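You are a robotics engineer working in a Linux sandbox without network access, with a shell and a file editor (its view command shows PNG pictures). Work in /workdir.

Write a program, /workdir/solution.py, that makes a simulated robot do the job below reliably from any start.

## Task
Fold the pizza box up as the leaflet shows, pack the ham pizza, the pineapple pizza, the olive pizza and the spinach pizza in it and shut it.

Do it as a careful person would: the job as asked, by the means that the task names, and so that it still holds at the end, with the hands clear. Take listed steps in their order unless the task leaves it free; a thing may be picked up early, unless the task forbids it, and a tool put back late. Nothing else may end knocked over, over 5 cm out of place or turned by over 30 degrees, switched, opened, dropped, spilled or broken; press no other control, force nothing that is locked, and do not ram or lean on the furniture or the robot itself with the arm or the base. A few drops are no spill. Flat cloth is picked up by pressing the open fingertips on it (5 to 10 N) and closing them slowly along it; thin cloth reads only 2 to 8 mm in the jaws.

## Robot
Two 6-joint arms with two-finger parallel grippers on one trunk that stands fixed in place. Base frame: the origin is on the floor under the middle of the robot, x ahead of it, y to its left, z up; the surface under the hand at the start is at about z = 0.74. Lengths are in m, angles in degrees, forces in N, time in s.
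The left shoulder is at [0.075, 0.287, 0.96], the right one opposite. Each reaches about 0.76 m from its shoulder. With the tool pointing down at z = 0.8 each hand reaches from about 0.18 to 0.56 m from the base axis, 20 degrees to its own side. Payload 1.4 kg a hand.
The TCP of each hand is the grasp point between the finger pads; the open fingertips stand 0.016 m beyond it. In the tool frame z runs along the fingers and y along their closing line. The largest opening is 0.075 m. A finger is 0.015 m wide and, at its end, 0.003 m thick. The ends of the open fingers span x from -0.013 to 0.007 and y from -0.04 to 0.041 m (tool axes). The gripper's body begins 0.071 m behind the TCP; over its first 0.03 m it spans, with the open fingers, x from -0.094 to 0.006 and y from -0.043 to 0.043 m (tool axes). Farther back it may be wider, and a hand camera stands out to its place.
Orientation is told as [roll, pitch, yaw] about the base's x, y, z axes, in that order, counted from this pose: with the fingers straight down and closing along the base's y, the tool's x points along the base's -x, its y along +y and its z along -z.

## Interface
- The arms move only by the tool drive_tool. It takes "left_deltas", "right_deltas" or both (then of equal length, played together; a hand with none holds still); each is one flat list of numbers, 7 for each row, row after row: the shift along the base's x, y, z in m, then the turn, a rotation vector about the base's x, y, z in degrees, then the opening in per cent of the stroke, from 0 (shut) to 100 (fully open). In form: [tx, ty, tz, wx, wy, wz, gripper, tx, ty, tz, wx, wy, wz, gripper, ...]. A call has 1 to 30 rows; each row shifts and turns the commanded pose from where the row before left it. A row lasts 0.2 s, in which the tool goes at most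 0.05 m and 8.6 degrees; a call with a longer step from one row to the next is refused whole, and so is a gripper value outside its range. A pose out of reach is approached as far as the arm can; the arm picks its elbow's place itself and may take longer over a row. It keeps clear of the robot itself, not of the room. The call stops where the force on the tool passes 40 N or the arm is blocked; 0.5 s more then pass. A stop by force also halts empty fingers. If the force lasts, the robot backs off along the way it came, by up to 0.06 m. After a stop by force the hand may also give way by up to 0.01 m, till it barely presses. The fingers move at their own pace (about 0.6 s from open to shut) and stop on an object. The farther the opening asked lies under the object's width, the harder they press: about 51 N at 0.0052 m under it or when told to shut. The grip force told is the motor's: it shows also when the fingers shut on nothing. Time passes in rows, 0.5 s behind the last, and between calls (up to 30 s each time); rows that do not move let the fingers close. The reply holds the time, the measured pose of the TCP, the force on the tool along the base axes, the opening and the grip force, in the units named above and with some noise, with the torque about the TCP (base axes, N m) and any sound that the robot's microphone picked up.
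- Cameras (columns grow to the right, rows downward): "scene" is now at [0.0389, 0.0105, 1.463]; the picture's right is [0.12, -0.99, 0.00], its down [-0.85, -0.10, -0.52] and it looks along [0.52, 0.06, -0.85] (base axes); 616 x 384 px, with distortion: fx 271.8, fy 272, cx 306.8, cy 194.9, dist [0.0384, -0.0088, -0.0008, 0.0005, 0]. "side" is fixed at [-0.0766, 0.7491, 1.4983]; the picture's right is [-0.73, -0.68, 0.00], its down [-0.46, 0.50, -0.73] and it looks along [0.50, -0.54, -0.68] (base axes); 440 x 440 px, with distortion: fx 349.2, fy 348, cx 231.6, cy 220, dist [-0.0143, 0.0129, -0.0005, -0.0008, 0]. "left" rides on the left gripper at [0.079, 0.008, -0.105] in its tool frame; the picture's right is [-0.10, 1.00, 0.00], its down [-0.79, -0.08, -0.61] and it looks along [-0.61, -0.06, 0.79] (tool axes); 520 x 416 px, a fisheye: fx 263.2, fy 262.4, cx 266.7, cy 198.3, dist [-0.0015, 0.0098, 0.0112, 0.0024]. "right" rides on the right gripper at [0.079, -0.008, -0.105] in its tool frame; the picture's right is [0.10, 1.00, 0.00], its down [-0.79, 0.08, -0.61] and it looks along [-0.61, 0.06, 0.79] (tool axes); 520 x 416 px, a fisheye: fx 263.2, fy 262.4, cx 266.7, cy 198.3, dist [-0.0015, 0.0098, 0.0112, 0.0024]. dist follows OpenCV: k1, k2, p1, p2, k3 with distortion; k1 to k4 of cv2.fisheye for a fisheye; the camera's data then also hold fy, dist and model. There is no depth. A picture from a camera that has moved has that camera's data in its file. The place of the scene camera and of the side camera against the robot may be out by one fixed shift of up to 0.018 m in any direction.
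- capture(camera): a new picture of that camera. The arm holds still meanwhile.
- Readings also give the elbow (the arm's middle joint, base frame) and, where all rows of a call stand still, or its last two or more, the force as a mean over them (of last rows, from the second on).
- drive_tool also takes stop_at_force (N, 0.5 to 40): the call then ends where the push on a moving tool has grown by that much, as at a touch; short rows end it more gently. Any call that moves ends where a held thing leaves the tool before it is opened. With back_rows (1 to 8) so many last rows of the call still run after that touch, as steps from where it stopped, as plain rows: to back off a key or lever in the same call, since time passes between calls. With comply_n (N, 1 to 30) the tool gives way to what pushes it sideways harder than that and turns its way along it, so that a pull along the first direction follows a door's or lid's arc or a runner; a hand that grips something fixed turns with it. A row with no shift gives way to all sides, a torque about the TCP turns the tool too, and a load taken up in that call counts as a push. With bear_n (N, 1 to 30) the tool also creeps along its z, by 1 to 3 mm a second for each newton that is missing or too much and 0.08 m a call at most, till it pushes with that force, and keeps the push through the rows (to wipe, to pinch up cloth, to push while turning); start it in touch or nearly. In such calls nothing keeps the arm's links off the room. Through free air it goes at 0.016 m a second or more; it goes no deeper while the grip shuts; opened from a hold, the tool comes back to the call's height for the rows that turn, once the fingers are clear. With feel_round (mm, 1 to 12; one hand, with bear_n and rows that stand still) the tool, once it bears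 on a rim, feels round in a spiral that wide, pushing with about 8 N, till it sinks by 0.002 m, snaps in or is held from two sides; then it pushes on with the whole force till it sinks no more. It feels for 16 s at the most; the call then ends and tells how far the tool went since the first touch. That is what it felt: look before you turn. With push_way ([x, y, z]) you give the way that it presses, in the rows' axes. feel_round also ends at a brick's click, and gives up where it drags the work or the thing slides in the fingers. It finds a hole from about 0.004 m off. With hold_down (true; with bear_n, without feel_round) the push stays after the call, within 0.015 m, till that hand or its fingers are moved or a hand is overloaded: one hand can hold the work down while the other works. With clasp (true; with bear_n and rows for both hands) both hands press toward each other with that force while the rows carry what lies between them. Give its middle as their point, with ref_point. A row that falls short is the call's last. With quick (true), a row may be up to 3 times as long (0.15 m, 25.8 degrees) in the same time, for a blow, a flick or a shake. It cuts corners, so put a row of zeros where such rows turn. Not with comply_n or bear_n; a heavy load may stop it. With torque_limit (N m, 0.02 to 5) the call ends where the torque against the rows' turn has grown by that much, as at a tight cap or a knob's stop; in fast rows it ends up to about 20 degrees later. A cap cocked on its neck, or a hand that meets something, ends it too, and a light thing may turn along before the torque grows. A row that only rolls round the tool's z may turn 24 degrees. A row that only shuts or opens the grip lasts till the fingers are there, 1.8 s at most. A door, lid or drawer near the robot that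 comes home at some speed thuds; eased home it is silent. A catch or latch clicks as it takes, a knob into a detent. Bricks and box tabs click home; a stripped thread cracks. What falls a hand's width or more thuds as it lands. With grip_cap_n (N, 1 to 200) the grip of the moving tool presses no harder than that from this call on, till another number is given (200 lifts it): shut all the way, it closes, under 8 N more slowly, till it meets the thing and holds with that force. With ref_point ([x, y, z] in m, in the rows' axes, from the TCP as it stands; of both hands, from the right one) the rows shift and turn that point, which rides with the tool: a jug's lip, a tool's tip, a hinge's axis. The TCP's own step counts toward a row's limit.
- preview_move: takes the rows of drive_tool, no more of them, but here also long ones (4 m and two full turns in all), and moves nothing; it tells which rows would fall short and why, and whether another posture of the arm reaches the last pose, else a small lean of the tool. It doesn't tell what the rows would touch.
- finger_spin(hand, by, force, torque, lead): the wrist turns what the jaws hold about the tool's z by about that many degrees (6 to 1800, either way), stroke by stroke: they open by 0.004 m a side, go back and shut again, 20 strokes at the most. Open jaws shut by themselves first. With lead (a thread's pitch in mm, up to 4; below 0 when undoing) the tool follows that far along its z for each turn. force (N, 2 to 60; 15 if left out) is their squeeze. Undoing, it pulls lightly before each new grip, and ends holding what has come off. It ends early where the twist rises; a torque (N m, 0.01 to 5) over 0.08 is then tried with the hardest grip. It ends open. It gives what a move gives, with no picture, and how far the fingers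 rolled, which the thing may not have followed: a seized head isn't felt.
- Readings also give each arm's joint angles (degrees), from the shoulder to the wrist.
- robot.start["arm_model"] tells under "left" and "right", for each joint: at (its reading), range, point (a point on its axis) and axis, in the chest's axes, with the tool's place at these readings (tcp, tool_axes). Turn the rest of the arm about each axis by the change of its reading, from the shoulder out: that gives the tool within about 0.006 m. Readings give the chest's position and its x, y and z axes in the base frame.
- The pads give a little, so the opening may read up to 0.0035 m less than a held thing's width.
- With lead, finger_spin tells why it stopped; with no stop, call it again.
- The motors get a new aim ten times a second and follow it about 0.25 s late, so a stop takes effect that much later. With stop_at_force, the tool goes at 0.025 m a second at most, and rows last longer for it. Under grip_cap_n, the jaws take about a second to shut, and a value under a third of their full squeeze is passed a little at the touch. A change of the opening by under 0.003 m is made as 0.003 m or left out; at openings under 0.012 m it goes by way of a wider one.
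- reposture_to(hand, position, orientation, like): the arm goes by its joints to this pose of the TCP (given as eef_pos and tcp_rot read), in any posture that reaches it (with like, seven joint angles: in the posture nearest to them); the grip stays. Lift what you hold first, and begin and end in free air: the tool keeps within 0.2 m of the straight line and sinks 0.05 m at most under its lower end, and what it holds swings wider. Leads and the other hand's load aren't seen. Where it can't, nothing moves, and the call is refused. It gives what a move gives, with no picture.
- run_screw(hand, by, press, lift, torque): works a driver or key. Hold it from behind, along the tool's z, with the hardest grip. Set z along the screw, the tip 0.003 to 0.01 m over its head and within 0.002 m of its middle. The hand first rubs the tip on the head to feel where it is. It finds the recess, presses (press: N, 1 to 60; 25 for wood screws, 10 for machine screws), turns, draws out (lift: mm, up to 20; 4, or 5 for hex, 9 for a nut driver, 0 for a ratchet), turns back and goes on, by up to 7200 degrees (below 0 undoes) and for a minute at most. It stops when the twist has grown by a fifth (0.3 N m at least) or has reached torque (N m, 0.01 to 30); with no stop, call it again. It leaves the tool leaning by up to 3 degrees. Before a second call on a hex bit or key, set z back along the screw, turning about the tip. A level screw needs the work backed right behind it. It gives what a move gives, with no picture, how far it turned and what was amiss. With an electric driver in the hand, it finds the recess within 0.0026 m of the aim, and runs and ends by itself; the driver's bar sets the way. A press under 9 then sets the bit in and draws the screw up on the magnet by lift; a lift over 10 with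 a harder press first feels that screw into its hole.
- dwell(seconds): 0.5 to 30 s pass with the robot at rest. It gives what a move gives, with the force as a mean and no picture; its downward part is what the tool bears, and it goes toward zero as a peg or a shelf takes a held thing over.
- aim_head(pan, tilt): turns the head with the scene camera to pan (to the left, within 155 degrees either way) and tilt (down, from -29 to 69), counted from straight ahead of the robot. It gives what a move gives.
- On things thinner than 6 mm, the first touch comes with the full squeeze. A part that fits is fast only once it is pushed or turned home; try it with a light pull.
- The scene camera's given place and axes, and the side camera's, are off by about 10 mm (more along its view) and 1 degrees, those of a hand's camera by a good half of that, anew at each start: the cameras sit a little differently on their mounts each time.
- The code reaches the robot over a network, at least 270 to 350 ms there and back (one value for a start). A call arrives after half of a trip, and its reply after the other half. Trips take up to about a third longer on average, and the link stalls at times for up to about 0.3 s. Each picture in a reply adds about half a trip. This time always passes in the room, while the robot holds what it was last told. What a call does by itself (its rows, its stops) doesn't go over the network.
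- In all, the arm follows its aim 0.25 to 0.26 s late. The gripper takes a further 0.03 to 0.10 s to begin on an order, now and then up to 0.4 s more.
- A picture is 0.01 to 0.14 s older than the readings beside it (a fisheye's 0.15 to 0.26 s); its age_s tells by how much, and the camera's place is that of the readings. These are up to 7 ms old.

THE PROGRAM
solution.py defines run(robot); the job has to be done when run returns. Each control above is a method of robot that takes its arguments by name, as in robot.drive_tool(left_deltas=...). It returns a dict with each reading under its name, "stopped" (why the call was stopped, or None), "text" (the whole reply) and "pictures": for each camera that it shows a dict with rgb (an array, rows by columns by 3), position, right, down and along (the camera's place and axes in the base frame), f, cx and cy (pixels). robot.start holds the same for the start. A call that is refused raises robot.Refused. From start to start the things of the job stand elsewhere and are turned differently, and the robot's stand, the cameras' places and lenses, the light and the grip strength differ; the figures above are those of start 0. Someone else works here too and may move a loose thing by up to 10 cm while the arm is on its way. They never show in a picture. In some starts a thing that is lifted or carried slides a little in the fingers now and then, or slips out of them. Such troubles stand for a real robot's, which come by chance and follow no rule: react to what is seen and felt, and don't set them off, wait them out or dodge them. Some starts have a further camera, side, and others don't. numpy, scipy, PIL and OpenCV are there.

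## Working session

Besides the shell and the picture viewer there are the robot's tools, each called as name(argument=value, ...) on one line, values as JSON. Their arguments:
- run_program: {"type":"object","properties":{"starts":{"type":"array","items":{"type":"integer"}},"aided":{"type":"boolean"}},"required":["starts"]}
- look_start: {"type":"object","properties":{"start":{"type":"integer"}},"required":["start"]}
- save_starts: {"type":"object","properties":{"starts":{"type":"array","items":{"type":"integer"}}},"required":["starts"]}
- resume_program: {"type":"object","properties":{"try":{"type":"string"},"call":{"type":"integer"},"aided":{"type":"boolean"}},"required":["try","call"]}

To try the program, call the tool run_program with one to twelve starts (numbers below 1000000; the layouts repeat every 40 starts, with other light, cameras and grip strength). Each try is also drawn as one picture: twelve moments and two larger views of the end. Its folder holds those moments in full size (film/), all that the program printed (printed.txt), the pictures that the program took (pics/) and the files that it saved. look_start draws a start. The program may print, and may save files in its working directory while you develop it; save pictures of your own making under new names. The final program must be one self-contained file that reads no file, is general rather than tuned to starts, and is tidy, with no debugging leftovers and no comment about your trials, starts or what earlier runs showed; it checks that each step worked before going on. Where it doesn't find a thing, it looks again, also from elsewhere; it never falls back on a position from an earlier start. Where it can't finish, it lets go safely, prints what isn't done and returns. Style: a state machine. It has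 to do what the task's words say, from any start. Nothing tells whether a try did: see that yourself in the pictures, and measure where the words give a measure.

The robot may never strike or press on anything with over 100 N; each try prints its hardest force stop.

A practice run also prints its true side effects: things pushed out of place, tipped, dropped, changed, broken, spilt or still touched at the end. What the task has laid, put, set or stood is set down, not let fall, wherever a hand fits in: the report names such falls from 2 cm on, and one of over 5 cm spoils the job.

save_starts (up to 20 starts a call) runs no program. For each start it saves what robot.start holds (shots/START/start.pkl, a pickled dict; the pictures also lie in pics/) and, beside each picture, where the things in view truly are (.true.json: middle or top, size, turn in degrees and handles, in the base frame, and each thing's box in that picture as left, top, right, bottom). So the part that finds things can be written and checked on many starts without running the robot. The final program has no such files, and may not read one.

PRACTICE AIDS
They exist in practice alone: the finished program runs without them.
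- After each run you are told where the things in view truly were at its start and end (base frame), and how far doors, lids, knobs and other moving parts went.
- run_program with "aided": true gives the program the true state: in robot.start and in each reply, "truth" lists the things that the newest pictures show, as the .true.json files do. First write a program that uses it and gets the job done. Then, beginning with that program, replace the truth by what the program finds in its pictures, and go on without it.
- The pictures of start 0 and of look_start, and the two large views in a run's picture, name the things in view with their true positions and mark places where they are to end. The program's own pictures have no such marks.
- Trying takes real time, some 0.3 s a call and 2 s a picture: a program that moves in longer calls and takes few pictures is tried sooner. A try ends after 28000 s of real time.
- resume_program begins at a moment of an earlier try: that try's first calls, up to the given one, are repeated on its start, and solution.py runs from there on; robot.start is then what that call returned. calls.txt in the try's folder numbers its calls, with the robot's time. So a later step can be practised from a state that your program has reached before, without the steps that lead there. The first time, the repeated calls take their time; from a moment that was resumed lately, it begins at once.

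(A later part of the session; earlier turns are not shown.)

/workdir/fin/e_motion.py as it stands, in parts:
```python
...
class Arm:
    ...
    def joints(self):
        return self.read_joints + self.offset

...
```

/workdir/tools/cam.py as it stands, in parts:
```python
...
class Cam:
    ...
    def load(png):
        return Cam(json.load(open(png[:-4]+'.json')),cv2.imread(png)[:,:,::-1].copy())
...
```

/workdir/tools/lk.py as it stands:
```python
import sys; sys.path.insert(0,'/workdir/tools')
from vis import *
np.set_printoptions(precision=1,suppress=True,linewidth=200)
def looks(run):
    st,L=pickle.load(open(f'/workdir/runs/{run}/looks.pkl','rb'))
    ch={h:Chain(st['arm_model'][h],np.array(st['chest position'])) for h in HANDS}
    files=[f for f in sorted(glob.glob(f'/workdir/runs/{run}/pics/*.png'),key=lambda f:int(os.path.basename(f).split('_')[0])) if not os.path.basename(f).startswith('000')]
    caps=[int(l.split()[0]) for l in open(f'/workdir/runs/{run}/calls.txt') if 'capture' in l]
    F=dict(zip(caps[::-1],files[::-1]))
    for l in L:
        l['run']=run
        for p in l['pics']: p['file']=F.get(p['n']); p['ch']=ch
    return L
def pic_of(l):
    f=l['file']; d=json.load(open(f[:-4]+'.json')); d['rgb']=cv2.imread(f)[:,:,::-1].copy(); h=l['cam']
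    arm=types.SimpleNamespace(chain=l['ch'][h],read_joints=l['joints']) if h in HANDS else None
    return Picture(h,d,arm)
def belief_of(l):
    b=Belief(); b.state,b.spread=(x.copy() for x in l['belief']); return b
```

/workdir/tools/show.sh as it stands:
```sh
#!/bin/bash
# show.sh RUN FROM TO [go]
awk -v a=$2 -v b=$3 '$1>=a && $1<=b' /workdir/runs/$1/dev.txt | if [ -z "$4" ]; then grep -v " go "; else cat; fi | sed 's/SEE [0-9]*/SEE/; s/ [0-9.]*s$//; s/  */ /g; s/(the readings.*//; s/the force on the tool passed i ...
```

```bash
cd /workdir && tools/show.sh 077_start48 23 72 go | cut -c1-170; for a in "47 350 358" "49 455 462" "52 346 353" "55 389 396"; do set -- $a; echo "--- $1"; awk -v a=$2 -v b=$3 '$1>=a && $1<=b' runs/077_start$1/dev.txt | cut -c1-200 | grep -v SETBACK; done
```

```text
23 SEE left sh 0.92 err [7.9 1.7 0.6] 
23 SEE left sh 0.94 err [6.2 2.4 0.7] 
23 SEE left sh 0.91 err [5.5 2.7 0.8] 
23 SEE left sh 0.86 err [5.3 2.5 0.7] 
23 SEE left sh 0.91 err [5.2 2.8 0.6] 
23 SEE left sh 0.99 err [4.6 3.3 0.6] 
23 offset left [-0.3 -0.2 0.4 -0.9 0.8 -2.1] [ 2.9 -4.7 -1.2 -0.1 0.1 0.2]
23 == SURVEY 45s [388 50 8] 
24 CHECKPOINT SIDES
24 ARRANGE Flap left side 3 room 1
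25 go L[-25 36 94] e[0 1 -1] F[-4 6 0] w75/0 | 
28 go L[-28 113 96] e[-1 -1 1] F[-4 5 0] w75/0 | 
30 SEE left sh 0.95 err [3.8 3.4 0.4] 
30 STROKE left side 0
31 go L[-31 86 59] e[-5 2 -2] F[1 1 -3] w75/0 | 
32 do L[-31 85 20] e[-5 0 -2] F[1 0 -3] w75/0 | 
33 do L[-29 86 7] e[-2 1 -1] F[1 1 -3] w75/0 | 
34 do L[-27 104 3] e[0 2 4] F[7 -6 -10] w75/0 | 
35 !! ed as far as the arm can: row 5 (row 5: the arm would meet the robot's body; short by 0.003 m and 1.0 degrees)
35 do L[-29 105 1] e[-3 4 -1] F[2 -5 -26] w75/0 | 
35 LEVEL 2.4 0.54
36 !! stopped in row 2 (left hand):  40 N 
37 do L[-19 72 91] e[7 -5 1] F[0 0 2] w75/0 | 
38 go L[-26 35 93] e[0 1 -2] F[4 -7 0] w75/0 | 
41 go L[-29 115 93] e[-2 0 -2] F[-5 6 1] w75/0 | 
43 SEE left left side sh 0.96 0.99 a=0 err [3.8 4.2 0.2] 
43 STROKE left side 0
44 go L[-32 87 57] e[-6 2 -5] F[1 2 -3] w75/0 | 
45 do L[-32 86 17] e[-6 1 -4] F[1 1 -3] w75/0 | 
46 do L[-26 86 9] e[0 0 1] F[1 2 -3] w75/0 | 
47 do L[-27 106 3] e[0 3 4] F[6 -5 -9] w74/0 | 
48 !! ed as far as the arm can: row 5 (row 5: the arm would meet the robot's body; short by 0.005 m and 1.0 degrees)
48 do L[-30 106 2] e[-3 3 0] F[-1 -2 -24] w74/0 | 
48 LEVEL 2.4 0.70
49 !! ed as far as the arm can: row 1 (row 1: the arm would meet the robot's body; short by 0.032 m and 6.0 degrees)
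50 !! ed as far as the arm can: row 1 (row 1: the arm would meet the robot's body; short by 0.013 m and 2.0 degrees)
50 PRINT Setback in raising the side walls: the left hand falls short
50 SETBACK 
51 do L[-87 144 71] e[-40 22 -29] F[-1 -1 3] w75/0 | 
52 go L[-142 448 212] e[-52 21 -28] F[-1 1 3] w75/0 | 
53 go L[-92 433 238] e[-2 5 -2] F[6 1 4] w75/0 | 
56 SEE scene sh 0.92 err [2.7 3.8 0.8] 
57 CHECKPOINT SIDES
57 ARRANGE Flap left side 3 room 0
58 go L[-31 38 93] e[-4 3 -2] F[-1 -1 -3] w75/0 | 
61 go L[-32 118 94] e[-4 3 -1] F[-4 6 1] w75/0 | 
63 SEE left left side sh 0.96 1.00 a=0 err [3.5 3.7 0.7] 
63 STROKE left side 0
64 go L[-33 90 58] e[-6 5 -4] F[0 1 -3] w75/0 | 
65 do L[-33 89 19] e[-5 4 -3] F[1 1 -3] w75/0 | 
66 do L[-27 86 8] e[0 2 0] F[0 -1 -3] w75/0 | 
67 do L[-25 107 4] e[2 5 5] F[6 -7 -9] w75/0 | 
68 !! ed as far as the arm can: row 5 (row 5: the arm would meet the robot's body; short by 0.004 m and 1.0 degrees)
68 do L[-28 108 2] e[0 6 0] F[1 -4 -25] w75/0 | 
68 LEVEL 2.4 0.52
69 !! ed as far as the arm can: row 1 (row 1: the arm would meet the robot's body; short by 0.033 m and 5.0 degrees)
70 !! ed as far as the arm can: row 1 (row 1: the arm would meet the robot's body; short by 0.014 m and 2.0 degrees)
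70 PRINT Setback in raising the side walls: the left hand falls short
70 SETBACK 
71 do L[-83 148 72] e[-40 22 -28] F[-1 -1 3] w75/0 | 389 45 9 
72 go L[-134 456 212] e[-52 23 -28] F[0 1 4] w75/0 | 
--- 47
350 go L[-74 15 93] e[0 0 -2] F[7 -1 0] w75/0 |  
353 go L[-151 18 96] e[4 1 1] F[-5 1 0] w75/0 |  
355 SEE 355 left inner wall sh 0.88 0.93 a=11 err [ 1.1 -1.5 -0.3] wt-7 iw+7 lw+3 12.3s
356 CHECKPOINT INNER_WALL
356 ARRANGE InnerWall inner wall 0 room 8
356 STROKE inner wall 11 921s
357 go L[-135 17 72] e[3 0 1] F[-4 3 0] w75/0 |  
358 !! ed as far as the arm can: row 1 (row 1: the arm would meet the robot's body; short by 0.012 m and 1.0 degrees)
358 PRINT Setback in creasing the inner wall: the left hand falls short
--- 49
457 go L[-171 19 94] e[-2 -2 -1] F[-4 4 0] w75/0 |  
459 SEE 459 left inner wall sh 0.82 0.87 a=12 err [-10.5   5.    0.7] ls+4 lbe-3 8.8s
459 STROKE inner wall 16 1455s
460 go L[-153 23 74] e[-3 1 -1] F[-3 3 1] w75/0 |  
461 !! ed as far as the arm can: row 1 (row 1: the arm would meet the robot's body; short by 0.008 m and 1.0 degrees)
461 do L[-153 23 59] e[-3 2 24] F[0 0 -2] w75/0 |  
462 !! ed as far as the arm can: row 1 (row 1: the arm would meet the robot's body; short by 0.028 m and 1.0 degrees)
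462 PRINT Setback in creasing the inner wall: the left hand falls short
--- 52
346 go L[-69 28 92] e[0 3 -3] F[7 -2 0] w73/0 |  
349 go L[-146 28 94] e[2 5 -1] F[-5 2 -1] w73/0 |  
351 SEE 351 left inner wall sh 0.91 0.97 a=9 err [ 7.4 10.8  1.4] wt-5 iw+4 5.7s
351 STROKE inner wall 10 870s
352 go L[-131 31 71] e[1 6 1] F[-5 2 0] w73/0 |  
353 !! ed as far as the arm can: row 1 (row 1: the arm would meet the robot's body; short by 0.021 m and 2.0 degrees)
353 PRINT Setback in creasing the inner wall: the left hand falls short
--- 55
389 go L[-83 24 83] e[-7 14 -12] F[5 -4 1] w73/0 |  
392 go L[-162 26 87] e[-5 15 -8] F[-3 4 0] w73/0 |  
394 SEE 394 left inner wall sh 0.93 1.00 a=16 err [ 8.2 -5.2 -1. ] wt-13 iw+11 4.4s
394 STROKE inner wall 13 1034s
395 go L[-140 32 59] e[-6 19 -13] F[-2 -1 -2] w73/0 |  
396 !! ed as far as the arm can: row 1 (row 1: the arm would meet the robot's body; short by 0.019 m and 0.0 degrees)
396 PRINT Setback in creasing the inner wall: the left hand falls short
```

```bash
cd /workdir && cat > tools/timing.py <<'E'
import sys, pickle, re, numpy as np
from collections import Counter
for run in sys.argv[1:]:
    L = [l.split() for l in open(f'runs/{run}/calls.txt') if l[0].isdigit() or l.strip()[0].isdigit()]
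    t = np.array([float(l[1]) for l in L]); kind = [l[3] for l in L]
    d = np.diff(np.r_[0, t]); c = Counter(); n = Counter()
    for k, x in zip(kind, d): c[k] += x; n[k] += 1
    J = pickle.load(open(f'runs/{run}/joints.pkl', 'rb')); rows = sum(j['rows'] for j in J)
    see = [float(l.split()[-1][:-1]) for l in open(f'runs/{run}/dev.txt') if ' SEE ' in l]
    print(run, t[-1], {k: (n[k], round(c[k])) for k in c}, 'rows', rows, rows * .2, 'study', len(see), round(sum(see)), 'big', np.round(np.sort(d)[-12:]))
E
python3 tools/timing.py 077_start46 077_start51 077_start56 076_start37
```

```text
077_start46 1963.4 {'drive_tool': (605, 1800), 'aim_head': (1, 1), 'dwell': (20, 114), 'capture': (135, 48)} rows 4038 807.6 study 82 333 big [12. 13. 14. 14. 14. 15. 16. 16. 17. 20. 22. 30.]
077_start51 2128.2 {'drive_tool': (697, 1974), 'aim_head': (3, 4), 'dwell': (22, 102), 'capture': (139, 48)} rows 4216 843.2 study 80 321 big [12. 12. 12. 12. 13. 13. 13. 13. 14. 15. 15. 15.]
077_start56 2426.5 {'drive_tool': (835, 2262), 'aim_head': (3, 4), 'dwell': (24, 105), 'capture': (159, 56)} rows 4806 961.2 study 92 343 big [11. 11. 11. 11. 11. 12. 12. 12. 13. 14. 14. 15.]
076_start37 1816.3 {'drive_tool': (629, 1694), 'aim_head': (1, 2), 'dwell': (20, 67), 'capture': (137, 54)} rows 3917 783.4000000000001 study 84 150 big [ 9.  9.  9.  9.  9.  9.  9.  9. 10. 10. 11. 12.]
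```

```bash
cd /workdir && cat tools/st.py; python3 tools/st.py 077 iw 'inner wall' | cut -c1-250; echo; python3 tools/st.py 076 iw 'inner wall' | cut -c1-250
```

```text
"""st.py RUN panelabbr 'panel name' : one line per start with strokes: seen angle > (true max) true rest, box shift"""
import sys,re,glob
run,ab,name=sys.argv[1:4]
for d in sorted(glob.glob(f'runs/{run}_start*'),key=lambda d:int(d.split('start')[1])):
    ang={}; on=False; out=[]; box=None; b0=None; mx=0; lev=''; w=99
    for l in open(d+'/dev.txt'):
        if '|' in l:
            t=l.split('|')[1]
            for a,v in re.findall(r'(\w+)=(-?\d+)',t): ang[a]=int(v)
            m=re.match(r' (-?\d+) (-?\d+) (-?\d+)',t)
            if m: box=tuple(map(int,m.groups()))
            mx=max(mx,ang.get(ab,0)); m=re.search(r' w(\d+)/',l); w=min(w,int(m[1]))
        if 'ARRANGE' in l:
            on=(' '+name+' ' in l)
            if on: out.append('<%s %s>'%(l.split()[-3],'%d,%d'%box[:2] if box else '')); b0=None
        if on and 'LEVEL' in l: lev='L'
        if on and 'SEE' in l:
            m=re.search(r'a=(-?\d+)',l)
            if b0 and w<70: out.append('%s^%d w%d %d%s%s%s'%(lev,mx,w,ang.get(ab,0),'(%s)'%m[1] if m and abs(int(m[1])-ang.get(ab,0))>3 else '','t%d'%ang.get('wt',0) if ab=='iw' and ang.get('wt',0)>9 else '','' if max(abs(box[0]-b0[0]),abs(box[1]-b0[1]))<8 else ' d%+d%+d'%(box[0]-b0[0],box[1]-b0[1])))
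            b0=box; mx=0; lev=''; w=99
    print(d.split('start')[1],' | '.join(out))
45 <1 436,109> | L^16 w57 1(9) | L^16 w49 2(11) | ^34 w43 13(21) | ^44 w42 18(24) | ^50 w41 22 d+8+0 | ^54 w40 26(38) | ^131 w3 77(92)t11
46 <1 434,115> | L^22 w54 5(13) | ^43 w43 17 | ^56 w38 26(17) | ^67 w38 33(39) | ^138 w3 82(91)
47 <1 418,150> | L^20 w51 4 | L^23 w49 5(11) | <0 405,152> | ^5 w2 5 d+32+8 | <1 437,160> | L^24 w50 7(14) d-8+0 | ^35 w42 13 d+5+10 | ^44 w43 19 | ^55 w37 25(20) | ^61 w38 30(38) | ^64 w3 35(80)t46
48 
49 <1 431,79> | ^0 w0 0(9) | ^0 w0 0(8) | ^0 w0 0(9) | ^0 w0 0(19) | ^0 w0 0(-6) | L^27 w54 8(3) | L^36 w50 13 | ^13 w2 13 d+36+16 | <1 451,94> | ^50 w44 22(16) | ^61 w40 29(21) | ^70 w37 34 | ^138 w2 82
50 <1 432,133> | L^2 w54 2 | L^24 w49 6(12) | ^41 w43 16 d+16+5 | ^52 w41 23(28) | ^64 w38 31(36) | ^31 w2 31 d-30-61 | <1 427,76>
51 <1 431,152> | L^2 w50 2 | L^22 w50 5(10) | L^27 w50 7(13) | ^45 w42 20(24) d+9+3 | ^57 w40 26(32) | ^83 w42 41(50) | ^92 w2 54(79)t25 | ^54 w2 54t25 d-17-61
52 <1 417,141> | L^19 w49 3(7) | L^24 w50 6 | ^6 w2 6 d+31+26 | <1 435,170> | ^40 w42 16 d+5+11 | ^54 w40 24 | ^65 w37 31 | ^136 w3 81(85)
53 <1 437,158> | L^25 w51 6 | L^9 w50 9 | L^9 w50 9 | ^43 w42 18 d+15+7 | ^62 w37 29(22) | ^71 w37 35 | ^126 w2 72 d+32+6 | ^72 w2 72 d-28-38
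54 <1 446,18> | L^17 w53 1(9) | L^18 w50 3(13) | ^32 w44 11(21) | ^42 w42 18(23) d+4+8 | ^50 w40 23(19) | ^59 w40 28 | ^134 w3 80(89)t11
55 <1 424,143> | L^0 w48 0 | L^16 w50 2(9) | L^20 w52 4(11) | L^21 w50 6(14) | <0 402,136> | L^21 w48 7(19)t10 | ^38 w40 15 d+19-11 | <1 424,119> | ^129 w3 76(94)t14
56 <1 439,99> | L^0 w48 0 | L^0 w47 0(5) | L^0 w49 0 | L^0 w48 0(7) | L^0 w48 0 | L^0 w50 0(7) | L^0 w48 0 | L^0 w48 0 | L^0 w48 0 | L^24 w51 6 | L^29 w50 9(13) | ^48 w39 21 | <1 432,101> | ^61 w40 29 | ^139 w3 82(86)

1 <1 435,156> | L^23 w53 5 | L^9 w50 9(13) | ^49 w44 21 | ^70 w45 35(40) | ^108 w2 63(72)t11 d+14+0 | ^63 w3 63t11 d-18-36
2 <1 442,58> | L^23 w55 5 | L^27 w52 8 | ^42 w43 17 d+19+4 | ^61 w36 29(34) | ^135 w3 80(87) d+10-1
3 <1 446,91> | L^22 w54 5(9) | ^40 w42 16 d+7+10 | ^60 w45 28 | ^136 w2 81(86)
4 <1 448,53> | L^0 w47 0 | L^16 w49 1(9) | ^16 w47 3(17)t16 | ^16 w47 4(25)t22 | ^18 w47 5(16)t28 | ^12 w3 7(64)t60 | ^7 w3 7(89)t82 | ^7 w2 7t82 d-38+1
32 <1 434,103> | L^15 w56 -1(7) | L^15 w52 -1(8) | L^14 w52 -1(11) | ^17 w44 2(16)t10 d+18+12 | ^17 w52 4(18)t20 | ^17 w46 6(25)t27 d+8+2 | ^10 w2 7(85)t79
33 <0 406,181> | L^17 w53 1 | L^17 w49 2(7) | L^19 w51 3(12) | ^27 w47 9(20)t12 d+9+2 | ^38 w45 16(29)t13 | ^128 w3 76(88)t14
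34 <1 429,149> | L^23 w50 5(19) | L^28 w49 8(20) | ^46 w46 20 d+8+0 | ^60 w43 28(44) d+12+1 | ^135 w3 80(91) | ^80 w2 80 d-23+16
35 <1 459,120> | <1 459,120> | L^24 w56 6 | L^29 w50 9 | ^48 w49 21 | ^63 w43 31(36) | ^137 w3 81(85) d+21+2 | ^81 w2 81 d-56-28
36 <1 438,135> | L^25 w51 6 | ^44 w50 18 | ^67 w46 33(39) | ^124 w3 73(85)t12
37 <1 443,81> | L^0 w49 0 | L^18 w51 3(14) | ^36 w47 13 | ^54 w43 25(31) | ^135 w3 80(91)t11
38 <1 424,157> | L^17 w55 1(6) | L^17 w51 2(14) | ^16 w48 4(18)t16 d+8+3 | ^19 w50 5(28)t23 | ^21 w44 8t32 | <1 425,157> | ^11 w2 9(88)t77
39 <1 429,162> | L^24 w48 6 | L^31 w50 10 | ^43 w44 17 d+29+11 | ^57 w44 27(17) d+11+8 | ^73 w39 36 | ^134 w2 80(84) | ^80 w2 80 d-42-105
```

```bash
cd /workdir && tools/show.sh 077_start46 725 762 go | cut -c1-140; echo; tools/show.sh 077_start50 932 982 go | cut -c1-140; echo;  tools/show.sh 077_start52 902 945 go | cut -c1-140
```

```text
725 SEE right sh 0.93 err [2.2 1.1 0.4] wt+4 flap+5
725 == PACK 1840s [322 103 20] 
726 CHECKPOINT SHUT
726 ARRANGE Lid 0 room 12
727 go R[-12 -232 100] e[-1 2 0] F[8 0 0] w75/0 | 
730 go L[-68 -1 205] e[0 0 0] F[0 0 -2] w75/0 | 
732 SEE right back wall sh 0.94 0.91 a=37/0 err [ 4.7 -1.5 0.7] wt+5 lw+14
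733 go R[-50 -109 113] e[0 0 -1] F[-1 0 -4] w0/40 | 
734 do R[-52 -84 59] e[-2 0 0] F[-1 1 -4] w0/40 | 
735 do R[-51 -86 44] e[-1 -2 0] F[-2 1 -12] w0/40 | 
736 go L[281 0 164] e[-3 0 4] F[-7 5 -3] w75/0 | 
737 do L[283 -1 118] e[-2 -1 2] F[7 -5 1] w75/0 | 
738 do L[0 1 129] e[-3 4 0] F[-4 5 -1] w75/0 | lid=50
739 do R[-42 -150 109] e[7 1 -2] F[1 -1 4] w0/40 | 
740 go R[-10 -238 98] e[-2 0 -2] F[1 0 4] w75/0 | 
742 SEE right lid sh 0.86 0.79 a=50 err [ 0.7 -0.5 -0. ] wt+5 bw+52 lw+14
744 SEE left FAIL err [ 0.7 -0.5 -0. ] wt+5 bw+52 lw+14
745 do L[-11 1 113] e[-2 2 1] F[-2 5 -2] w75/0 | 318 103 21 lid=59
747 SEE right lid sh 0.92 0.96 a=59 err [-2.4 -2.7 -1.1] wt+5 bw+51 lw+14
749 SEE left FAIL err [-2.4 -2.7 -1.1] wt+5 bw+51 lw+14
750 do L[-27 -1 71] e[1 1 2] F[1 -5 -2] w53/0 | 314 102 20 lid=83 flap=93
752 do L[-13 -3 52] e[3 -2 0] F[1 -2 -8] w75/0 | 301 96 20 lid=90 flap=91
753 do L[-45 -12 246] e[5 -9 1] F[1 -3 2] w75/0 | 
754 go R[-3 -236 100] e[-2 0 0] F[-5 0 0] w75/0 | 
757 go L[-55 -2 207] e[0 -2 2] F[-2 5 -3] w75/0 | 
759 SEE right back wall sh 0.92 0.87 a=87/88 err [ 5.4 -1.2 0.3] wt+5 bw+48 lw+16 rw-3 flap-26
760 go L[67 360 245] e[0 -2 5] F[1 1 4] w75/0 | 
761 go R[-248 -501 242] e[-1 0 2] F[0 0 4] w75/0 | lbe=90 bw=87
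761 == SHUT 1963s [301 96 20] lbe=90 bw=87 lid=88 flap=90
761 PRINT The box is folded, packed and shut.

932 SEE right sh 0.87 err [-7.9 2.9 0.7] 
932 == PACK 2291s [339 11 17] 
933 CHECKPOINT SHUT
933 CARRY [340. 40. 30.] [35. 94. 28.]
934 go R[-232 -424 243] e[0 -3 3] F[-1 -1 4] w75/0 | 
935 go L[28 68 114] e[0 -1 1] F[0 0 -3] w75/0 | 
937 SEE left sh 0.94 err [-4.1 2.5 1. ] lbe+3
938 go L[28 100 84] e[-2 1 1] F[-3 5 1] w40/0 | 
939 do L[27 99 25] e[-3 1 -3] F[1 0 -3] w40/0 | 
940 do L[28 101 27] e[-1 2 -1] F[-2 4 3] w2/25 | ls=90
941 do L[29 102 27] e[-4 4 -1] F[-2 6 3] w2/25 | 339 37 27 
942 do L[39 91 99] e[6 -7 6] F[1 0 3] w26/0 | 
943 go L[34 70 113] e[0 2 0] F[1 -6 1] w75/0 | 
945 SEE left sh 0.93 err [-4.4 2.5 1.2] 
945 ARRANGE Lid 2 room 18
946 go R[-10 -231 101] e[3 1 1] F[7 -2 0] w75/0 | 
949 go L[-75 0 208] e[-2 -3 3] F[0 -7 2] w75/0 | 
951 SEE right back wall sh 0.93 0.89 a=36/-1 err [-5.1 3.7 1.6] 
952 go R[-54 -103 114] e[1 -2 0] F[-1 1 -3] w0/44 | 
953 do R[-53 -76 58] e[3 0 -1] F[0 1 -2] w0/44 | 
954 do R[-59 -77 41] e[-3 -1 -3] F[-3 1 -11] w0/44 | 
955 go L[281 15 150] e[-2 1 -1] F[-7 8 -2] w75/0 | 
956 do L[285 15 106] e[2 1 -1] F[9 -7 2] w75/0 | 
957 do L[-8 9 128] e[-4 4 -1] F[-2 6 -1] w75/0 | lid=51
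958 do R[-48 -142 108] e[6 1 -3] F[0 0 2] w0/44 | 
959 go R[-11 -232 99] e[0 -2 -1] F[-7 2 0] w75/0 | 
961 SEE right lid sh 0.80 0.83 a=49 err [-12.2 0.2 -0.3] bw+53 rw-3
963 SEE left sh 0.71 err [-8.5 -1.3 1.3] bw+55
964 do L[-22 9 108] e[-3 6 -4] F[0 0 -3] w75/0 | 337 36 27 lid=62
966 SEE right lid sh 0.86 0.82 a=61 err [-8.7 0.3 0.7] bw+55 rw-3
968 SEE left sh 0.83 err [-7.4 -2. 1.7] bw+55 rw-3
969 do L[-34 8 71] e[2 5 2] F[1 -1 -7] w55/0 | lid=86 flap=95
971 do L[-16 6 55] e[2 0 3] F[-1 -3 -8] w75/0 | 321 23 29 lid=93 flap=87
972 do L[-49 -4 247] e[5 -10 2] F[1 -6 3] w75/0 | 
973 go R[-2 -228 99] e[1 1 -1] F[-8 1 1] w75/0 | 
976 go L[-56 8 204] e[1 2 -1] F[-1 -1 -1] w75/0 | 
978 SEE right back wall sh 0.90 0.82 a=91/88 err [-3.6 0.9 1.1] bw+55 lid-5 rw-22 flap-13
979 go L[142 422 242] e[1 0 2] F[-7 1 -2] w75/0 | 
980 go R[-303 -382 242] e[2 1 2] F[-3 4 -3] w75/0 | 
980 == SHUT 2465s [321 23 29] lid=93 flap=87
981 CHECKPOINT DONE

902 SEE right sh 0.94 err [8.7 8.7 1.2] flap+8
902 == PACK 2207s [292 158 -1] 
903 CHECKPOINT SHUT
903 CARRY [340. 160. 20.] [35. 94. 28.]
904 go R[-42 -620 242] e[-1 -1 2] F[-5 2 -3] w75/0 | 
905 go L[43 74 115] e[1 1 2] F[-6 0 0] w75/0 | 
907 SEE left sh 0.89 err [9.6 5.5 1.2] flap+8
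908 go L[40 99 81] e[-3 -1 -2] F[1 2 -3] w40/0 | 
909 do L[39 100 26] e[-4 -1 -2] F[0 2 -2] w40/0 | 
910 do L[39 102 30] e[1 1 2] F[-1 1 3] w2/28 | 295 158 -2 
911 do L[41 98 28] e[-1 2 0] F[4 -4 0] w2/27 | 330 156 18 
912 do L[54 92 100] e[13 -4 7] F[0 -1 3] w26/0 | bw=38
913 go L[43 67 113] e[1 1 0] F[4 -5 0] w75/0 | 
915 SEE left sh 0.87 err [11. 7.7 1.4] flap+8
915 ARRANGE Lid 2 room 27
916 go R[2 -232 100] e[-2 -1 0] F[8 2 0] w75/0 | 
919 go L[-56 4 208] e[1 1 3] F[-2 -1 4] w75/0 | 
921 SEE right back wall sh 0.94 0.90 a=37/0 err [9.9 6.6 1.4] flap+7
922 go R[-40 -105 113] e[1 -2 -1] F[-6 1 0] w0/39 | 
923 do R[-43 -81 58] e[-1 -2 -1] F[-1 1 -3] w0/39 | 
924 do R[-42 -81 44] e[0 -2 0] F[1 2 -12] w0/40 | 
925 go L[290 10 165] e[-3 -1 6] F[-5 3 -2] w75/0 | 
926 do L[293 9 117] e[0 -2 3] F[12 -4 1] w75/0 | 
927 do L[6 9 127] e[-4 6 -2] F[-5 3 -1] w75/0 | lid=50 rw=86
928 do R[-34 -142 110] e[6 3 -2] F[1 0 2] w0/40 | 
929 go R[1 -235 99] e[-2 -3 -1] F[7 3 0] w75/0 | 
931 SEE right lid sh 0.92 0.81 a=52 err [7.7 6.5 0.9] bw+51 flap+7
933 SEE left FAIL err [7.7 6.5 0.9] bw+51 flap+7
934 do L[-6 8 109] e[-4 6 -3] F[-5 4 -1] w75/0 | 328 156 18 lid=61
936 SEE right lid FAIL err [10.7 6.5 0.9] bw+52 lid-8 rw-3 flap+7
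937 do L[-33 4 247] e[7 -6 2] F[-1 -1 3] w75/0 | 326 154 19 
937 PRINT Setback in shutting the lid: the lid does not come along
937 SETBACK ls=90 rs=89 lfe=90 rfe=90 lbe=94 rbe=91 fw=89 wt=87 iw=92 bw=38 lid=61 lw=91 rw=87 flap=79
938 go L[17 319 239] e[-1 2 -1] F[5 2 4] w75/0 | bw=42
939 do R[3 -239 199] e[1 4 0] F[2 -1 4] w75/0 | lid=29
940 go R[-281 -553 242] e[0 -1 2] F[-4 4 -4] w75/0 | 
941 CHECKPOINT SHUT
```

View /workdir/runs/077_start50/film.png

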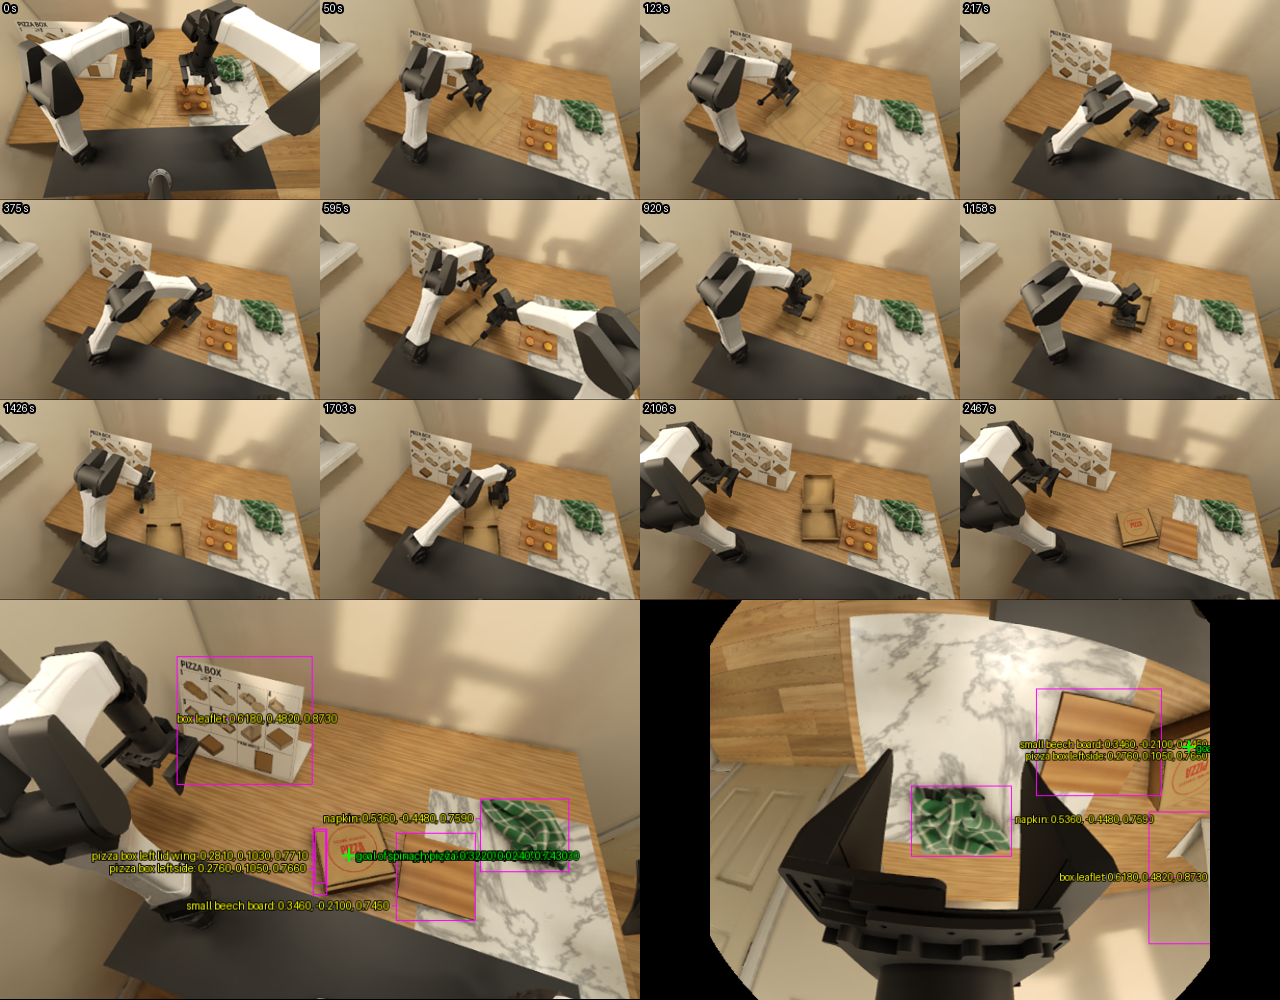

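```bash
cd /workdir && cat tools/t32.py; python3 tools/t32.py 077_start52:931 077_start52:936 077_start52:933 077_start46:759 077_start50:978 077_start50:961
```

```text
from lk import *
ims=[]
for a in sys.argv[1:]:
    r,n=a.split(':'); l=[l for l in looks(r) if l['n']==int(n)][0]; tr=l['truth']; row=[]
    for p in map(pic_of,l['pics']):
        b=belief_of(l); b.reset(FOLDS,tr[3:],.01); row.append(draw(b,p,b.state,1.2))
    ims+=row
while len(ims)%2: ims.append(ims[0]*0)
cv2.imwrite('tmp/m.png',np.vstack([np.hstack(ims[k:k+2]) for k in range(0,len(ims),2)]))Traceback (most recent call last):
  File "/workdir/tools/t32.py", line 4, in <module>
    r,n=a.split(':'); l=[l for l in looks(r) if l['n']==int(n)][0]; tr=l['truth']; row=[]
                        ~~~~~~~~~~~~~~~~~~~~~~~~~~~~~~~~~~~~~~~^^^
IndexError: list index out of range
```

```bash
cd /workdir && cat fin/c_vision.py
```

```text
# ---------------------------------------------------------------- pictures

PLATFORM = (165.0, 880.0)
FINGERTIPS = np.array([(6, -39.5, 16), (6, 39.5, 16)], float)
FINGER_SHADE = np.array([(-0.06, -0.03), (0.04, -0.05), (0.6, 0.6), (0.79, 0.75), (0.79, 2), (-0.6, 2), (-0.6, 0.92), (-0.06, 0.92)])


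class Picture:
    """One picture with its lens, its light and its hue, which tells card from wood."""

    def __init__(self, name, data, arm=None):
        self.name, self.rgb = name, np.asarray(data['rgb'])
        self.fisheye, self.lens = data['model'] == 'fisheye', np.array(data['dist'], float)
        self.matrix = np.array([(data['f'], 0, data['cx']), (0, data['fy'], data['cy']), (0, 0, 1)], float)
        self.eye = 1000 * np.array(data['position'])
        self.axes = Rotation.from_matrix(np.array([data['right'], data['down'], data['along']]).T).as_matrix()
        self.arm, self.joints = arm, arm and arm.read_joints
        tcp, tool = arm.chain.forward(self.joints)[:2] if arm else (np.zeros(3), np.eye(3))
        self.mount = (self.eye - tcp) @ tool, tool.T @ self.axes
        self.colour = np.log(cv2.GaussianBlur(self.rgb.astype(np.float32), (0, 0), 0.7) + 4)
        self.light, self.hue = self.colour.mean(2), self.colour @ np.float32([1, -1.35, 0.35])
        self.warmth = self.colour[..., 0] - self.colour[..., 2]
        self.clear = np.ones(self.light.shape, np.float32)

    def project(self, points):
        x, y, z = np.moveaxis((points - self.eye) @ self.axes, -1, 0)
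        k = self.lens
        if self.fisheye:
            off = np.hypot(x, y) + 1e-9
            angle = np.minimum(np.arctan2(off, z), 1.6)
            scale = angle * np.polyval([*k[3::-1], 1], angle ** 2) / off
            flat = np.stack([x * scale, y * scale], -1)
        else:
            a, b = x / np.maximum(z, 1), y / np.maximum(z, 1)
            square = np.minimum(a * a + b * b, 3)
            scale = np.polyval([k[4], k[1], k[0], 1], square) + 2 * k[2] * b + 2 * k[3] * a
            flat = np.stack([a * scale + k[3] * square, b * scale + k[2] * square], -1)
        return flat * self.matrix.diagonal()[:2] + self.matrix[:2, 2]

    def rates(self, points):
        """How far points move in the picture for each mm along x, y and z."""
        return np.swapaxes(self.project(points[:, None] + np.eye(3)) - self.project(points)[:, None], 1, 2)

    @staticmethod
    def sample(layer, pixels):
        flat = pixels.reshape(len(pixels), -1, 2).astype(np.float32)
        return cv2.remap(layer, flat, None, cv2.INTER_LINEAR).reshape(pixels.shape[:-1] + layer.shape[2:])

    def shade_fingers(self, tips):
        along = tips[1] - tips[0]
        down = vec(-along[1], along[0])
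        self.clear[:] = 1
        for tip, outward in zip(tips, (-along, along)):
            cv2.fillPoly(self.clear, [np.int32(tip + FINGER_SHADE @ [outward, down])], 0)

    def lines(self, pixels, normals, weights, scale, on_wood, faint, reach):
        """Offsets and strengths of the four best lines that run beside each mark."""
        steps = np.arange(-reach - 5, reach + 5.1, 0.5)
        grid = pixels[:, :, None] + steps[:, None] * normals[:, None, None]
        weights = weights[:, :, None] / weights.sum(1)[:, None, None]
        light, hue, clear = ((self.sample(layer, grid) * weights).sum(1) for layer in (self.light, self.hue, self.clear))

        def slope(profile, width, order):
            return gaussian_filter1d(profile, 2 * width, order=order) * (2 * width) ** order

        sharp = np.maximum(np.abs(slope(light, 1, 1)) / 0.07, slope(light, 1.2, 2) / 0.04)
        soft = np.where(scale[:, None] > 0.8, slope(light, 2.2, 2), slope(light, 1.3, 2)) / 0.011
        wood = np.maximum(slope(hue, 1.5, 1), 0) / 0.01 + 0.6 * np.minimum(sharp, 1)
        response = np.select([faint[:, None], on_wood[:, None]], [soft, wood], sharp)
        usable = cv2.erode(np.uint8(clear > 0.99), np.ones((1, 11), np.uint8))[:, 10:-10] > 0
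        before, here, after = response[:, 9:-11], response[:, 10:-10], response[:, 11:-9]
        peaks = np.where(usable & (here > before) & (here >= after), np.maximum(here, 0), 0)
        places = steps[10:-10] + 0.25 * (before - after) / np.minimum(before - 2 * here + after, -1e-6)
        strength = peaks ** 3 / (1 + peaks ** 3) / (1 + faint[:, None] * (peaks / 5.5) ** 6)
        best = np.argsort(-strength)[:, :4]
        return np.take_along_axis(places, best, 1), np.take_along_axis(strength, best, 1), strength.sum(1) / (2 * reach)


def fingertip(pictures, guess):
    """The top of the finger near a pixel, or None: it is what stays dark while the scene behind it changes."""
    corner = np.int32(guess) - 32
    patch = np.mean(np.sort([picture.rgb[corner[1]:corner[1] + 64, corner[0]:corner[0] + 64, 0] for picture in pictures], 0)[-3:], 0)
    patch = cv2.resize(cv2.GaussianBlur(patch, (0, 0), 0.7), None, fx=4, fy=4, interpolation=cv2.INTER_CUBIC)
    dark, bright = np.percentile(patch, [2, 40])
    disc = cv2.getStructuringElement(cv2.MORPH_ELLIPSE, (13, 13))
    labels = cv2.connectedComponents(cv2.morphologyEx(np.uint8(patch < (dark + bright) / 2), cv2.MORPH_OPEN, disc))[1]
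    rows, columns = np.nonzero(labels == np.bincount(labels[-1], minlength=2)[1:].argmax() + 1)
    if dark > 0.7 * bright or len(rows) == 0 or np.ptp(columns[rows < rows[0] + 12]) > 40:
        return None
    return corner + vec(columns[rows < rows[0] + 12].mean() + 0.5, rows[0]) / 4 - 0.5


def match(rows, offsets, strengths, noise, weights, mean, spread):
    """Beam search for the choice of lines that agrees best with one state; gives its score, mean and spread."""
    scores, means, spreads = np.zeros(1), mean[None], spread[None]
    for i in np.argsort(-strengths[:, 0] * weights):
        gain = spreads @ rows[i]
        variance = gain @ rows[i] + noise[i] ** 2
        misses = offsets[i] - (means @ rows[i])[:, None]
        odds = strengths[i] * np.exp(-0.5 * misses ** 2 / variance[:, None]) / np.sqrt(2 * np.pi * variance[:, None])
        gains = np.log(np.c_[odds + 1e-9, np.full(len(odds), 0.4)])
        settled = variance < 3 * noise[i] ** 2
        gains[settled[:, None] & (gains < gains.max(1, keepdims=True))] = -np.inf
        totals = (scores[:, None] + weights[i] * gains).ravel()
        keep = np.argsort(-totals)[:60]
        keep = keep[totals[keep] > totals[keep[0]] - 12]
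        old, line = np.divmod(keep, gains.shape[1])
        share = (line < odds.shape[1]) / variance[old]
        scores = totals[keep]
        means = means[old] + gain[old] * (share * misses[old, np.minimum(line, odds.shape[1] - 1)])[:, None]
        spreads = spreads[old] - share[:, None, None] * gain[old, :, None] * gain[old, None, :]
    return scores[0], means[0], spreads[0]


# ---------------------------------------------------------------- what is known

BOX, FOLDS, SHAKE = np.arange(3), np.arange(3, 17), np.arange(17, 23)
MOUNT = {'scene': np.arange(23, 29), 'left': np.arange(29, 35), 'right': np.arange(35, 41)}
OFFSET = {'left': np.arange(41, 47), 'right': np.arange(47, 53)}
ANY_ANGLE = range(-18, 105, 8)
DOUBT = vec(30, 30, 5, *[1] * 14, 1.5, 1.5, 1.5, 0.4, 0.4, 0.4, 15, 15, 18, 1.2, 1.2, 1.2,
            *[5, 5, 7, 0.7, 0.7, 0.7] * 2, *[1, 1.5, 2, 2.5, 2, 2] * 2)


def fold_of(panel):
    return FOLDS[NAMES.index(panel) - 1]


@dataclass
class Fit:
    """What follows from pictures under a guess, with the marks found and sought on each panel."""
    panel: str
    state: np.ndarray
    spread: np.ndarray
    score: float
    found: np.ndarray
    sought: np.ndarray

    def tally(self, panel):
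        """The marks found and sought on a panel and on those that hang on it."""
        carried = BLANK.carries[:, NAMES.index(panel)]
        return self.found[carried].sum(), self.sought[carried].sum()

    def share(self, panel='floor'):
        found, sought = self.tally(panel)
        return found / max(sought, 2.0)

    def sureness(self):
        return min(self.share(), self.share(self.panel))

    def merit(self):
        found, sought = self.tally(self.panel)
        return self.score - 3 * (sought - found) + 30 * self.share(self.panel)


class Belief:
    """Kalman filter over the box's place and folds, the cameras' mounts and the offsets of the joints."""

    def __init__(self):
        self.state, self.spread = np.zeros(len(DOUBT)), np.diag(DOUBT ** 2)

    def __getitem__(self, panel):
        return self.state[fold_of(panel)]

    def frame(self, state=None):
        return table_frame(*(self.state if state is None else state)[BOX])

    def reset(self, entries, values, doubt):
        self.state[entries] = values
        self.spread[entries], self.spread[:, entries] = 0, 0
        self.spread[entries, entries] = np.square(doubt)

    def expect(self, panel, angle, doubt):
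        self.reset([fold_of(panel)], angle, doubt)

    def loosen(self, entries, doubt):
        self.spread[entries, entries] += np.square(doubt)

    def place(self, picture, state=None):
        """Put the camera where the state has it; gives, for each entry, the turn and shift of the view."""
        state = self.state if state is None else state
        turns, shifts = np.zeros((len(state), 3)), np.zeros((len(state), 3))
        mount, tcp, tool = MOUNT[picture.name], np.zeros(3), np.eye(3)
        if picture.arm:
            offset = OFFSET[picture.name]
            tcp, tool, rates = picture.arm.chain.forward(picture.joints + state[offset])
            tcp, tool = tcp + state[SHAKE[:3]], rotation(state[SHAKE[3:]]) @ tool
            turns[offset], turns[SHAKE[3:]] = rates[3:].T * DEGREE, np.eye(3) * DEGREE
            shifts[offset], shifts[SHAKE[:3]] = rates[:3].T, np.eye(3)
            shifts -= np.cross(turns, tcp)
        picture.eye = tcp + tool @ (picture.mount[0] + state[mount[:3]])
        picture.axes = tool @ rotation(state[mount[3:]]) @ picture.mount[1]
        turns[mount[3:]] = tool.T * DEGREE
        shifts[mount] = np.r_[tool.T, -np.cross(turns[mount[3:]], picture.eye)]
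        picture.tips = tcp + FINGERTIPS @ tool.T
        return -turns, -shifts

    def correct(self, rows, misses, noise):
        gain = np.linalg.solve(rows @ self.spread @ rows.T + noise ** 2 * np.eye(len(rows)), rows @ self.spread).T
        self.state = self.state + gain @ misses
        self.spread = self.spread - gain @ rows @ self.spread

    def sight_fingertips(self, pictures):
        """Learn how a hand's camera sits from where its pictures show the open fingertips."""
        picture, mount = pictures[0], MOUNT[pictures[0].name]
        self.place(picture)
        guesses = picture.project(picture.tips)
        seen = [fingertip(pictures, guess) for guess in guesses]
        if any(tip is None for tip in seen) or np.linalg.norm(np.diff(seen - guesses, axis=0)) > 30:
            return False
        turns, shifts = self.place(picture)
        rows = np.zeros((2, 2, len(self.state)))
        for row, tip, rates in zip(rows, picture.tips, picture.rates(picture.tips)):
            row[:, mount] = rates @ (shifts[mount] + np.cross(turns[mount], tip)).T
        self.correct(rows.reshape(4, -1), np.ravel(seen - guesses), 0.7)
        return True

    def measure(self, picture, state, reach):
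        """The marks that a state puts in view: how they move with the state, and the lines beside them."""
        turns, shifts = self.place(picture, state)
        origin, axes = self.frame(state)
        panel_turns, panel_shifts, pivots, hinges = BLANK.pose(origin, axes, state[FOLDS])
        turns[BOX[2]], turns[FOLDS] = UP * DEGREE, hinges * DEGREE
        shifts[BOX], shifts[FOLDS] = [(1, 0, 0), (0, 1, 0), np.cross(origin, UP) * DEGREE], np.cross(pivots, hinges) * DEGREE
        points, across, seen, on_wood, faint = BLANK.marks(panel_turns, panel_shifts, picture.eye)
        if picture.arm:
            picture.shade_fingers(picture.project(picture.tips))
        pixels = picture.project(points)
        rise = (PLATFORM[1] - points[..., 2]) / (picture.eye[2] - points[..., 2])
        seen &= (picture.sample(picture.clear, pixels) > 0.99) & (points[..., 0] + np.clip(rise, 0, 1) * (picture.eye[0] - points[..., 0]) > PLATFORM[0])
        along = pixels[:, -1] - pixels[:, 0]
        length = np.linalg.norm(along, axis=1) * seen.mean(1)
        use = (seen.sum(1) >= 4) & (length > 4)
        if use.sum() < 6:
            return None
        points, pixels, seen, length, along, panel = points[use], pixels[use], seen[use], length[use], unit(along[use]), BLANK.panel[use]
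        middles = (points * seen[..., None]).sum(1) / seen.sum(1)[:, None]
        normals = along[:, ::-1] * (1, -1)
        pulls = np.einsum('mi,mij->mj', normals, picture.rates(middles))
        outward = np.where((pulls * across[use]).sum(1) < 0, -1, 1)[:, None]
        normals, pulls = normals * outward, pulls * outward
        rows = pulls @ shifts.T + np.cross(middles, pulls) @ turns.T
        rows[:, FOLDS] *= BLANK.carries[panel, 1:]
        scale = np.linalg.norm(pulls, axis=1)
        offsets, strengths, clutter = picture.lines(pixels, normals, seen, scale, on_wood[use], faint[use], reach)
        apart = picture.project(middles) - picture.project(middles)[:, None]
        twins = (np.abs((apart * normals[:, None]).sum(2)) < 3) & (np.abs((apart * along[:, None]).sum(2)) < 0.6 * length[:, None]) & (np.abs(along @ along.T) > 0.9)
        weights = np.minimum(length / 14, 1) / np.maximum(twins.sum(1), 1)
        return panel, rows, offsets, strengths, np.hypot(0.5, 0.8 * scale), weights, clutter

    def fit(self, picture):
        """Take up the state that explains a picture best; gives the score and the marks found and sought."""
        state, reach = self.state, 8
        marks = self.measure(picture, state, reach)
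        if marks:
            reach = int(np.clip(2.2 * np.sqrt(np.percentile(((marks[1] @ self.spread) * marks[1]).sum(1), 90)), 8, 36))
        for reach in ([reach] if reach < 12 else [reach, 8]) + [8]:
            marks = self.measure(picture, state, reach)
            if not marks:
                return 0.0, np.zeros(len(NAMES)), np.zeros(len(NAMES))
            panel, rows, offsets, strengths, noise, weights, clutter = marks
            odds = strengths / (0.3 * clutter[:, None] + 0.04)
            score, change, spread = match(rows, offsets, odds, noise, weights, self.state - state, self.spread)
            state = state + change
        self.state, self.spread = state, (spread + spread.T) / 2
        self.reset(SHAKE, 0, DOUBT[SHAKE])
        hits = (strengths * (np.abs(offsets - (rows @ change)[:, None]) < 2 * noise[:, None])).max(1)
        return score, *(np.bincount(panel, each, len(NAMES)) for each in (weights * np.minimum(hits / 0.3, 1), weights))

    def explain(self, pictures, guesses):
        """What would follow from pictures if some panels stood near certain angles."""
        trial = deepcopy(self)
        for panel, angle in guesses.items():
            trial.loosen(FOLDS[BLANK.carries[1:, NAMES.index(panel)]], 5)
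            trial.expect(panel, angle, 5)
        score, found, sought = map(sum, zip(*map(trial.fit, pictures)))
        return Fit(next(iter(guesses), 'floor'), trial.state, trial.spread, score, found, sought)

    def interpret(self, pictures, sought):
        """The best fit among some angles for the sought panels; another panel that is not seen in its place is sought too."""
        def best(choices):
            return max((self.explain(pictures, dict(zip(choices, angles))) for angles in product(*choices.values())), key=Fit.merit)

        fit = best(sought)
        excess = {name: np.dot(fit.tally(name), (-2, 1)) for name in NAMES[1:]}
        stray = max(excess, key=excess.get)
        if stray not in sought and excess[stray] > 2.5 and fit.share() > 0.5:
            other = best({stray: [angle for angle in ANY_ANGLE if abs(angle - self[stray]) < 60], **{panel: [fit.state[fold_of(panel)]] for panel in sought}})
            if other.share(stray) > 0.8 and other.tally(stray)[0] > 3 and other.share() > fit.share():
                return replace(other, panel=fit.panel)
        return fit
```

```bash
cd /workdir && cat tools/lk.py | head -40; grep SEE runs/077_start52/dev.txt | tail -5 | cut -c1-60; grep SEE runs/077_start46/dev.txt | tail -2 | cut -c1-60; grep SEE runs/077_start50/dev.txt | tail -1 | cut -c1-60
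```

```text
import sys; sys.path.insert(0,'/workdir/tools')
from vis import *
np.set_printoptions(precision=1,suppress=True,linewidth=200)
def looks(run):
    st,L=pickle.load(open(f'/workdir/runs/{run}/looks.pkl','rb'))
    ch={h:Chain(st['arm_model'][h],np.array(st['chest position'])) for h in HANDS}
    files=[f for f in sorted(glob.glob(f'/workdir/runs/{run}/pics/*.png'),key=lambda f:int(os.path.basename(f).split('_')[0])) if not os.path.basename(f).startswith('000')]
    caps=[int(l.split()[0]) for l in open(f'/workdir/runs/{run}/calls.txt') if 'capture' in l]
    F=dict(zip(caps[::-1],files[::-1]))
    for l in L:
        l['run']=run
        for p in l['pics']: p['file']=F.get(p['n']); p['ch']=ch
    return L
def pic_of(l):
    f=l['file']; d=json.load(open(f[:-4]+'.json')); d['rgb']=cv2.imread(f)[:,:,::-1].copy(); h=l['cam']
    arm=types.SimpleNamespace(chain=l['ch'][h],read_joints=l['joints']) if h in HANDS else None
    return Picture(h,d,arm)
def belief_of(l):
    b=Belief(); b.state,b.spread=(x.copy() for x in l['belief']); return b
915 SEE 915 left  sh 0.87 err [11.   7.7  1.4] flap+8 0.5s
921 SEE 918 right back wall sh 0.94 0.90 a=37/0 err [9.9 6.6
931 SEE 931 right lid sh 0.92 0.81 a=52 err [7.7 6.5 0.9] bw
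933 SEE 933 left  FAIL err [7.7 6.5 0.9] bw+51 flap+7 0.3s
936 SEE 936 right lid FAIL err [10.7  6.5  0.9] bw+52 lid-8 
749 SEE 749 left  FAIL err [-2.4 -2.7 -1.1] wt+5 bw+51 lw+14
759 SEE 756 right back wall sh 0.92 0.87 a=87/88 err [ 5.4 -
978 SEE 975 right back wall sh 0.90 0.82 a=91/88 err [-3.6  
```

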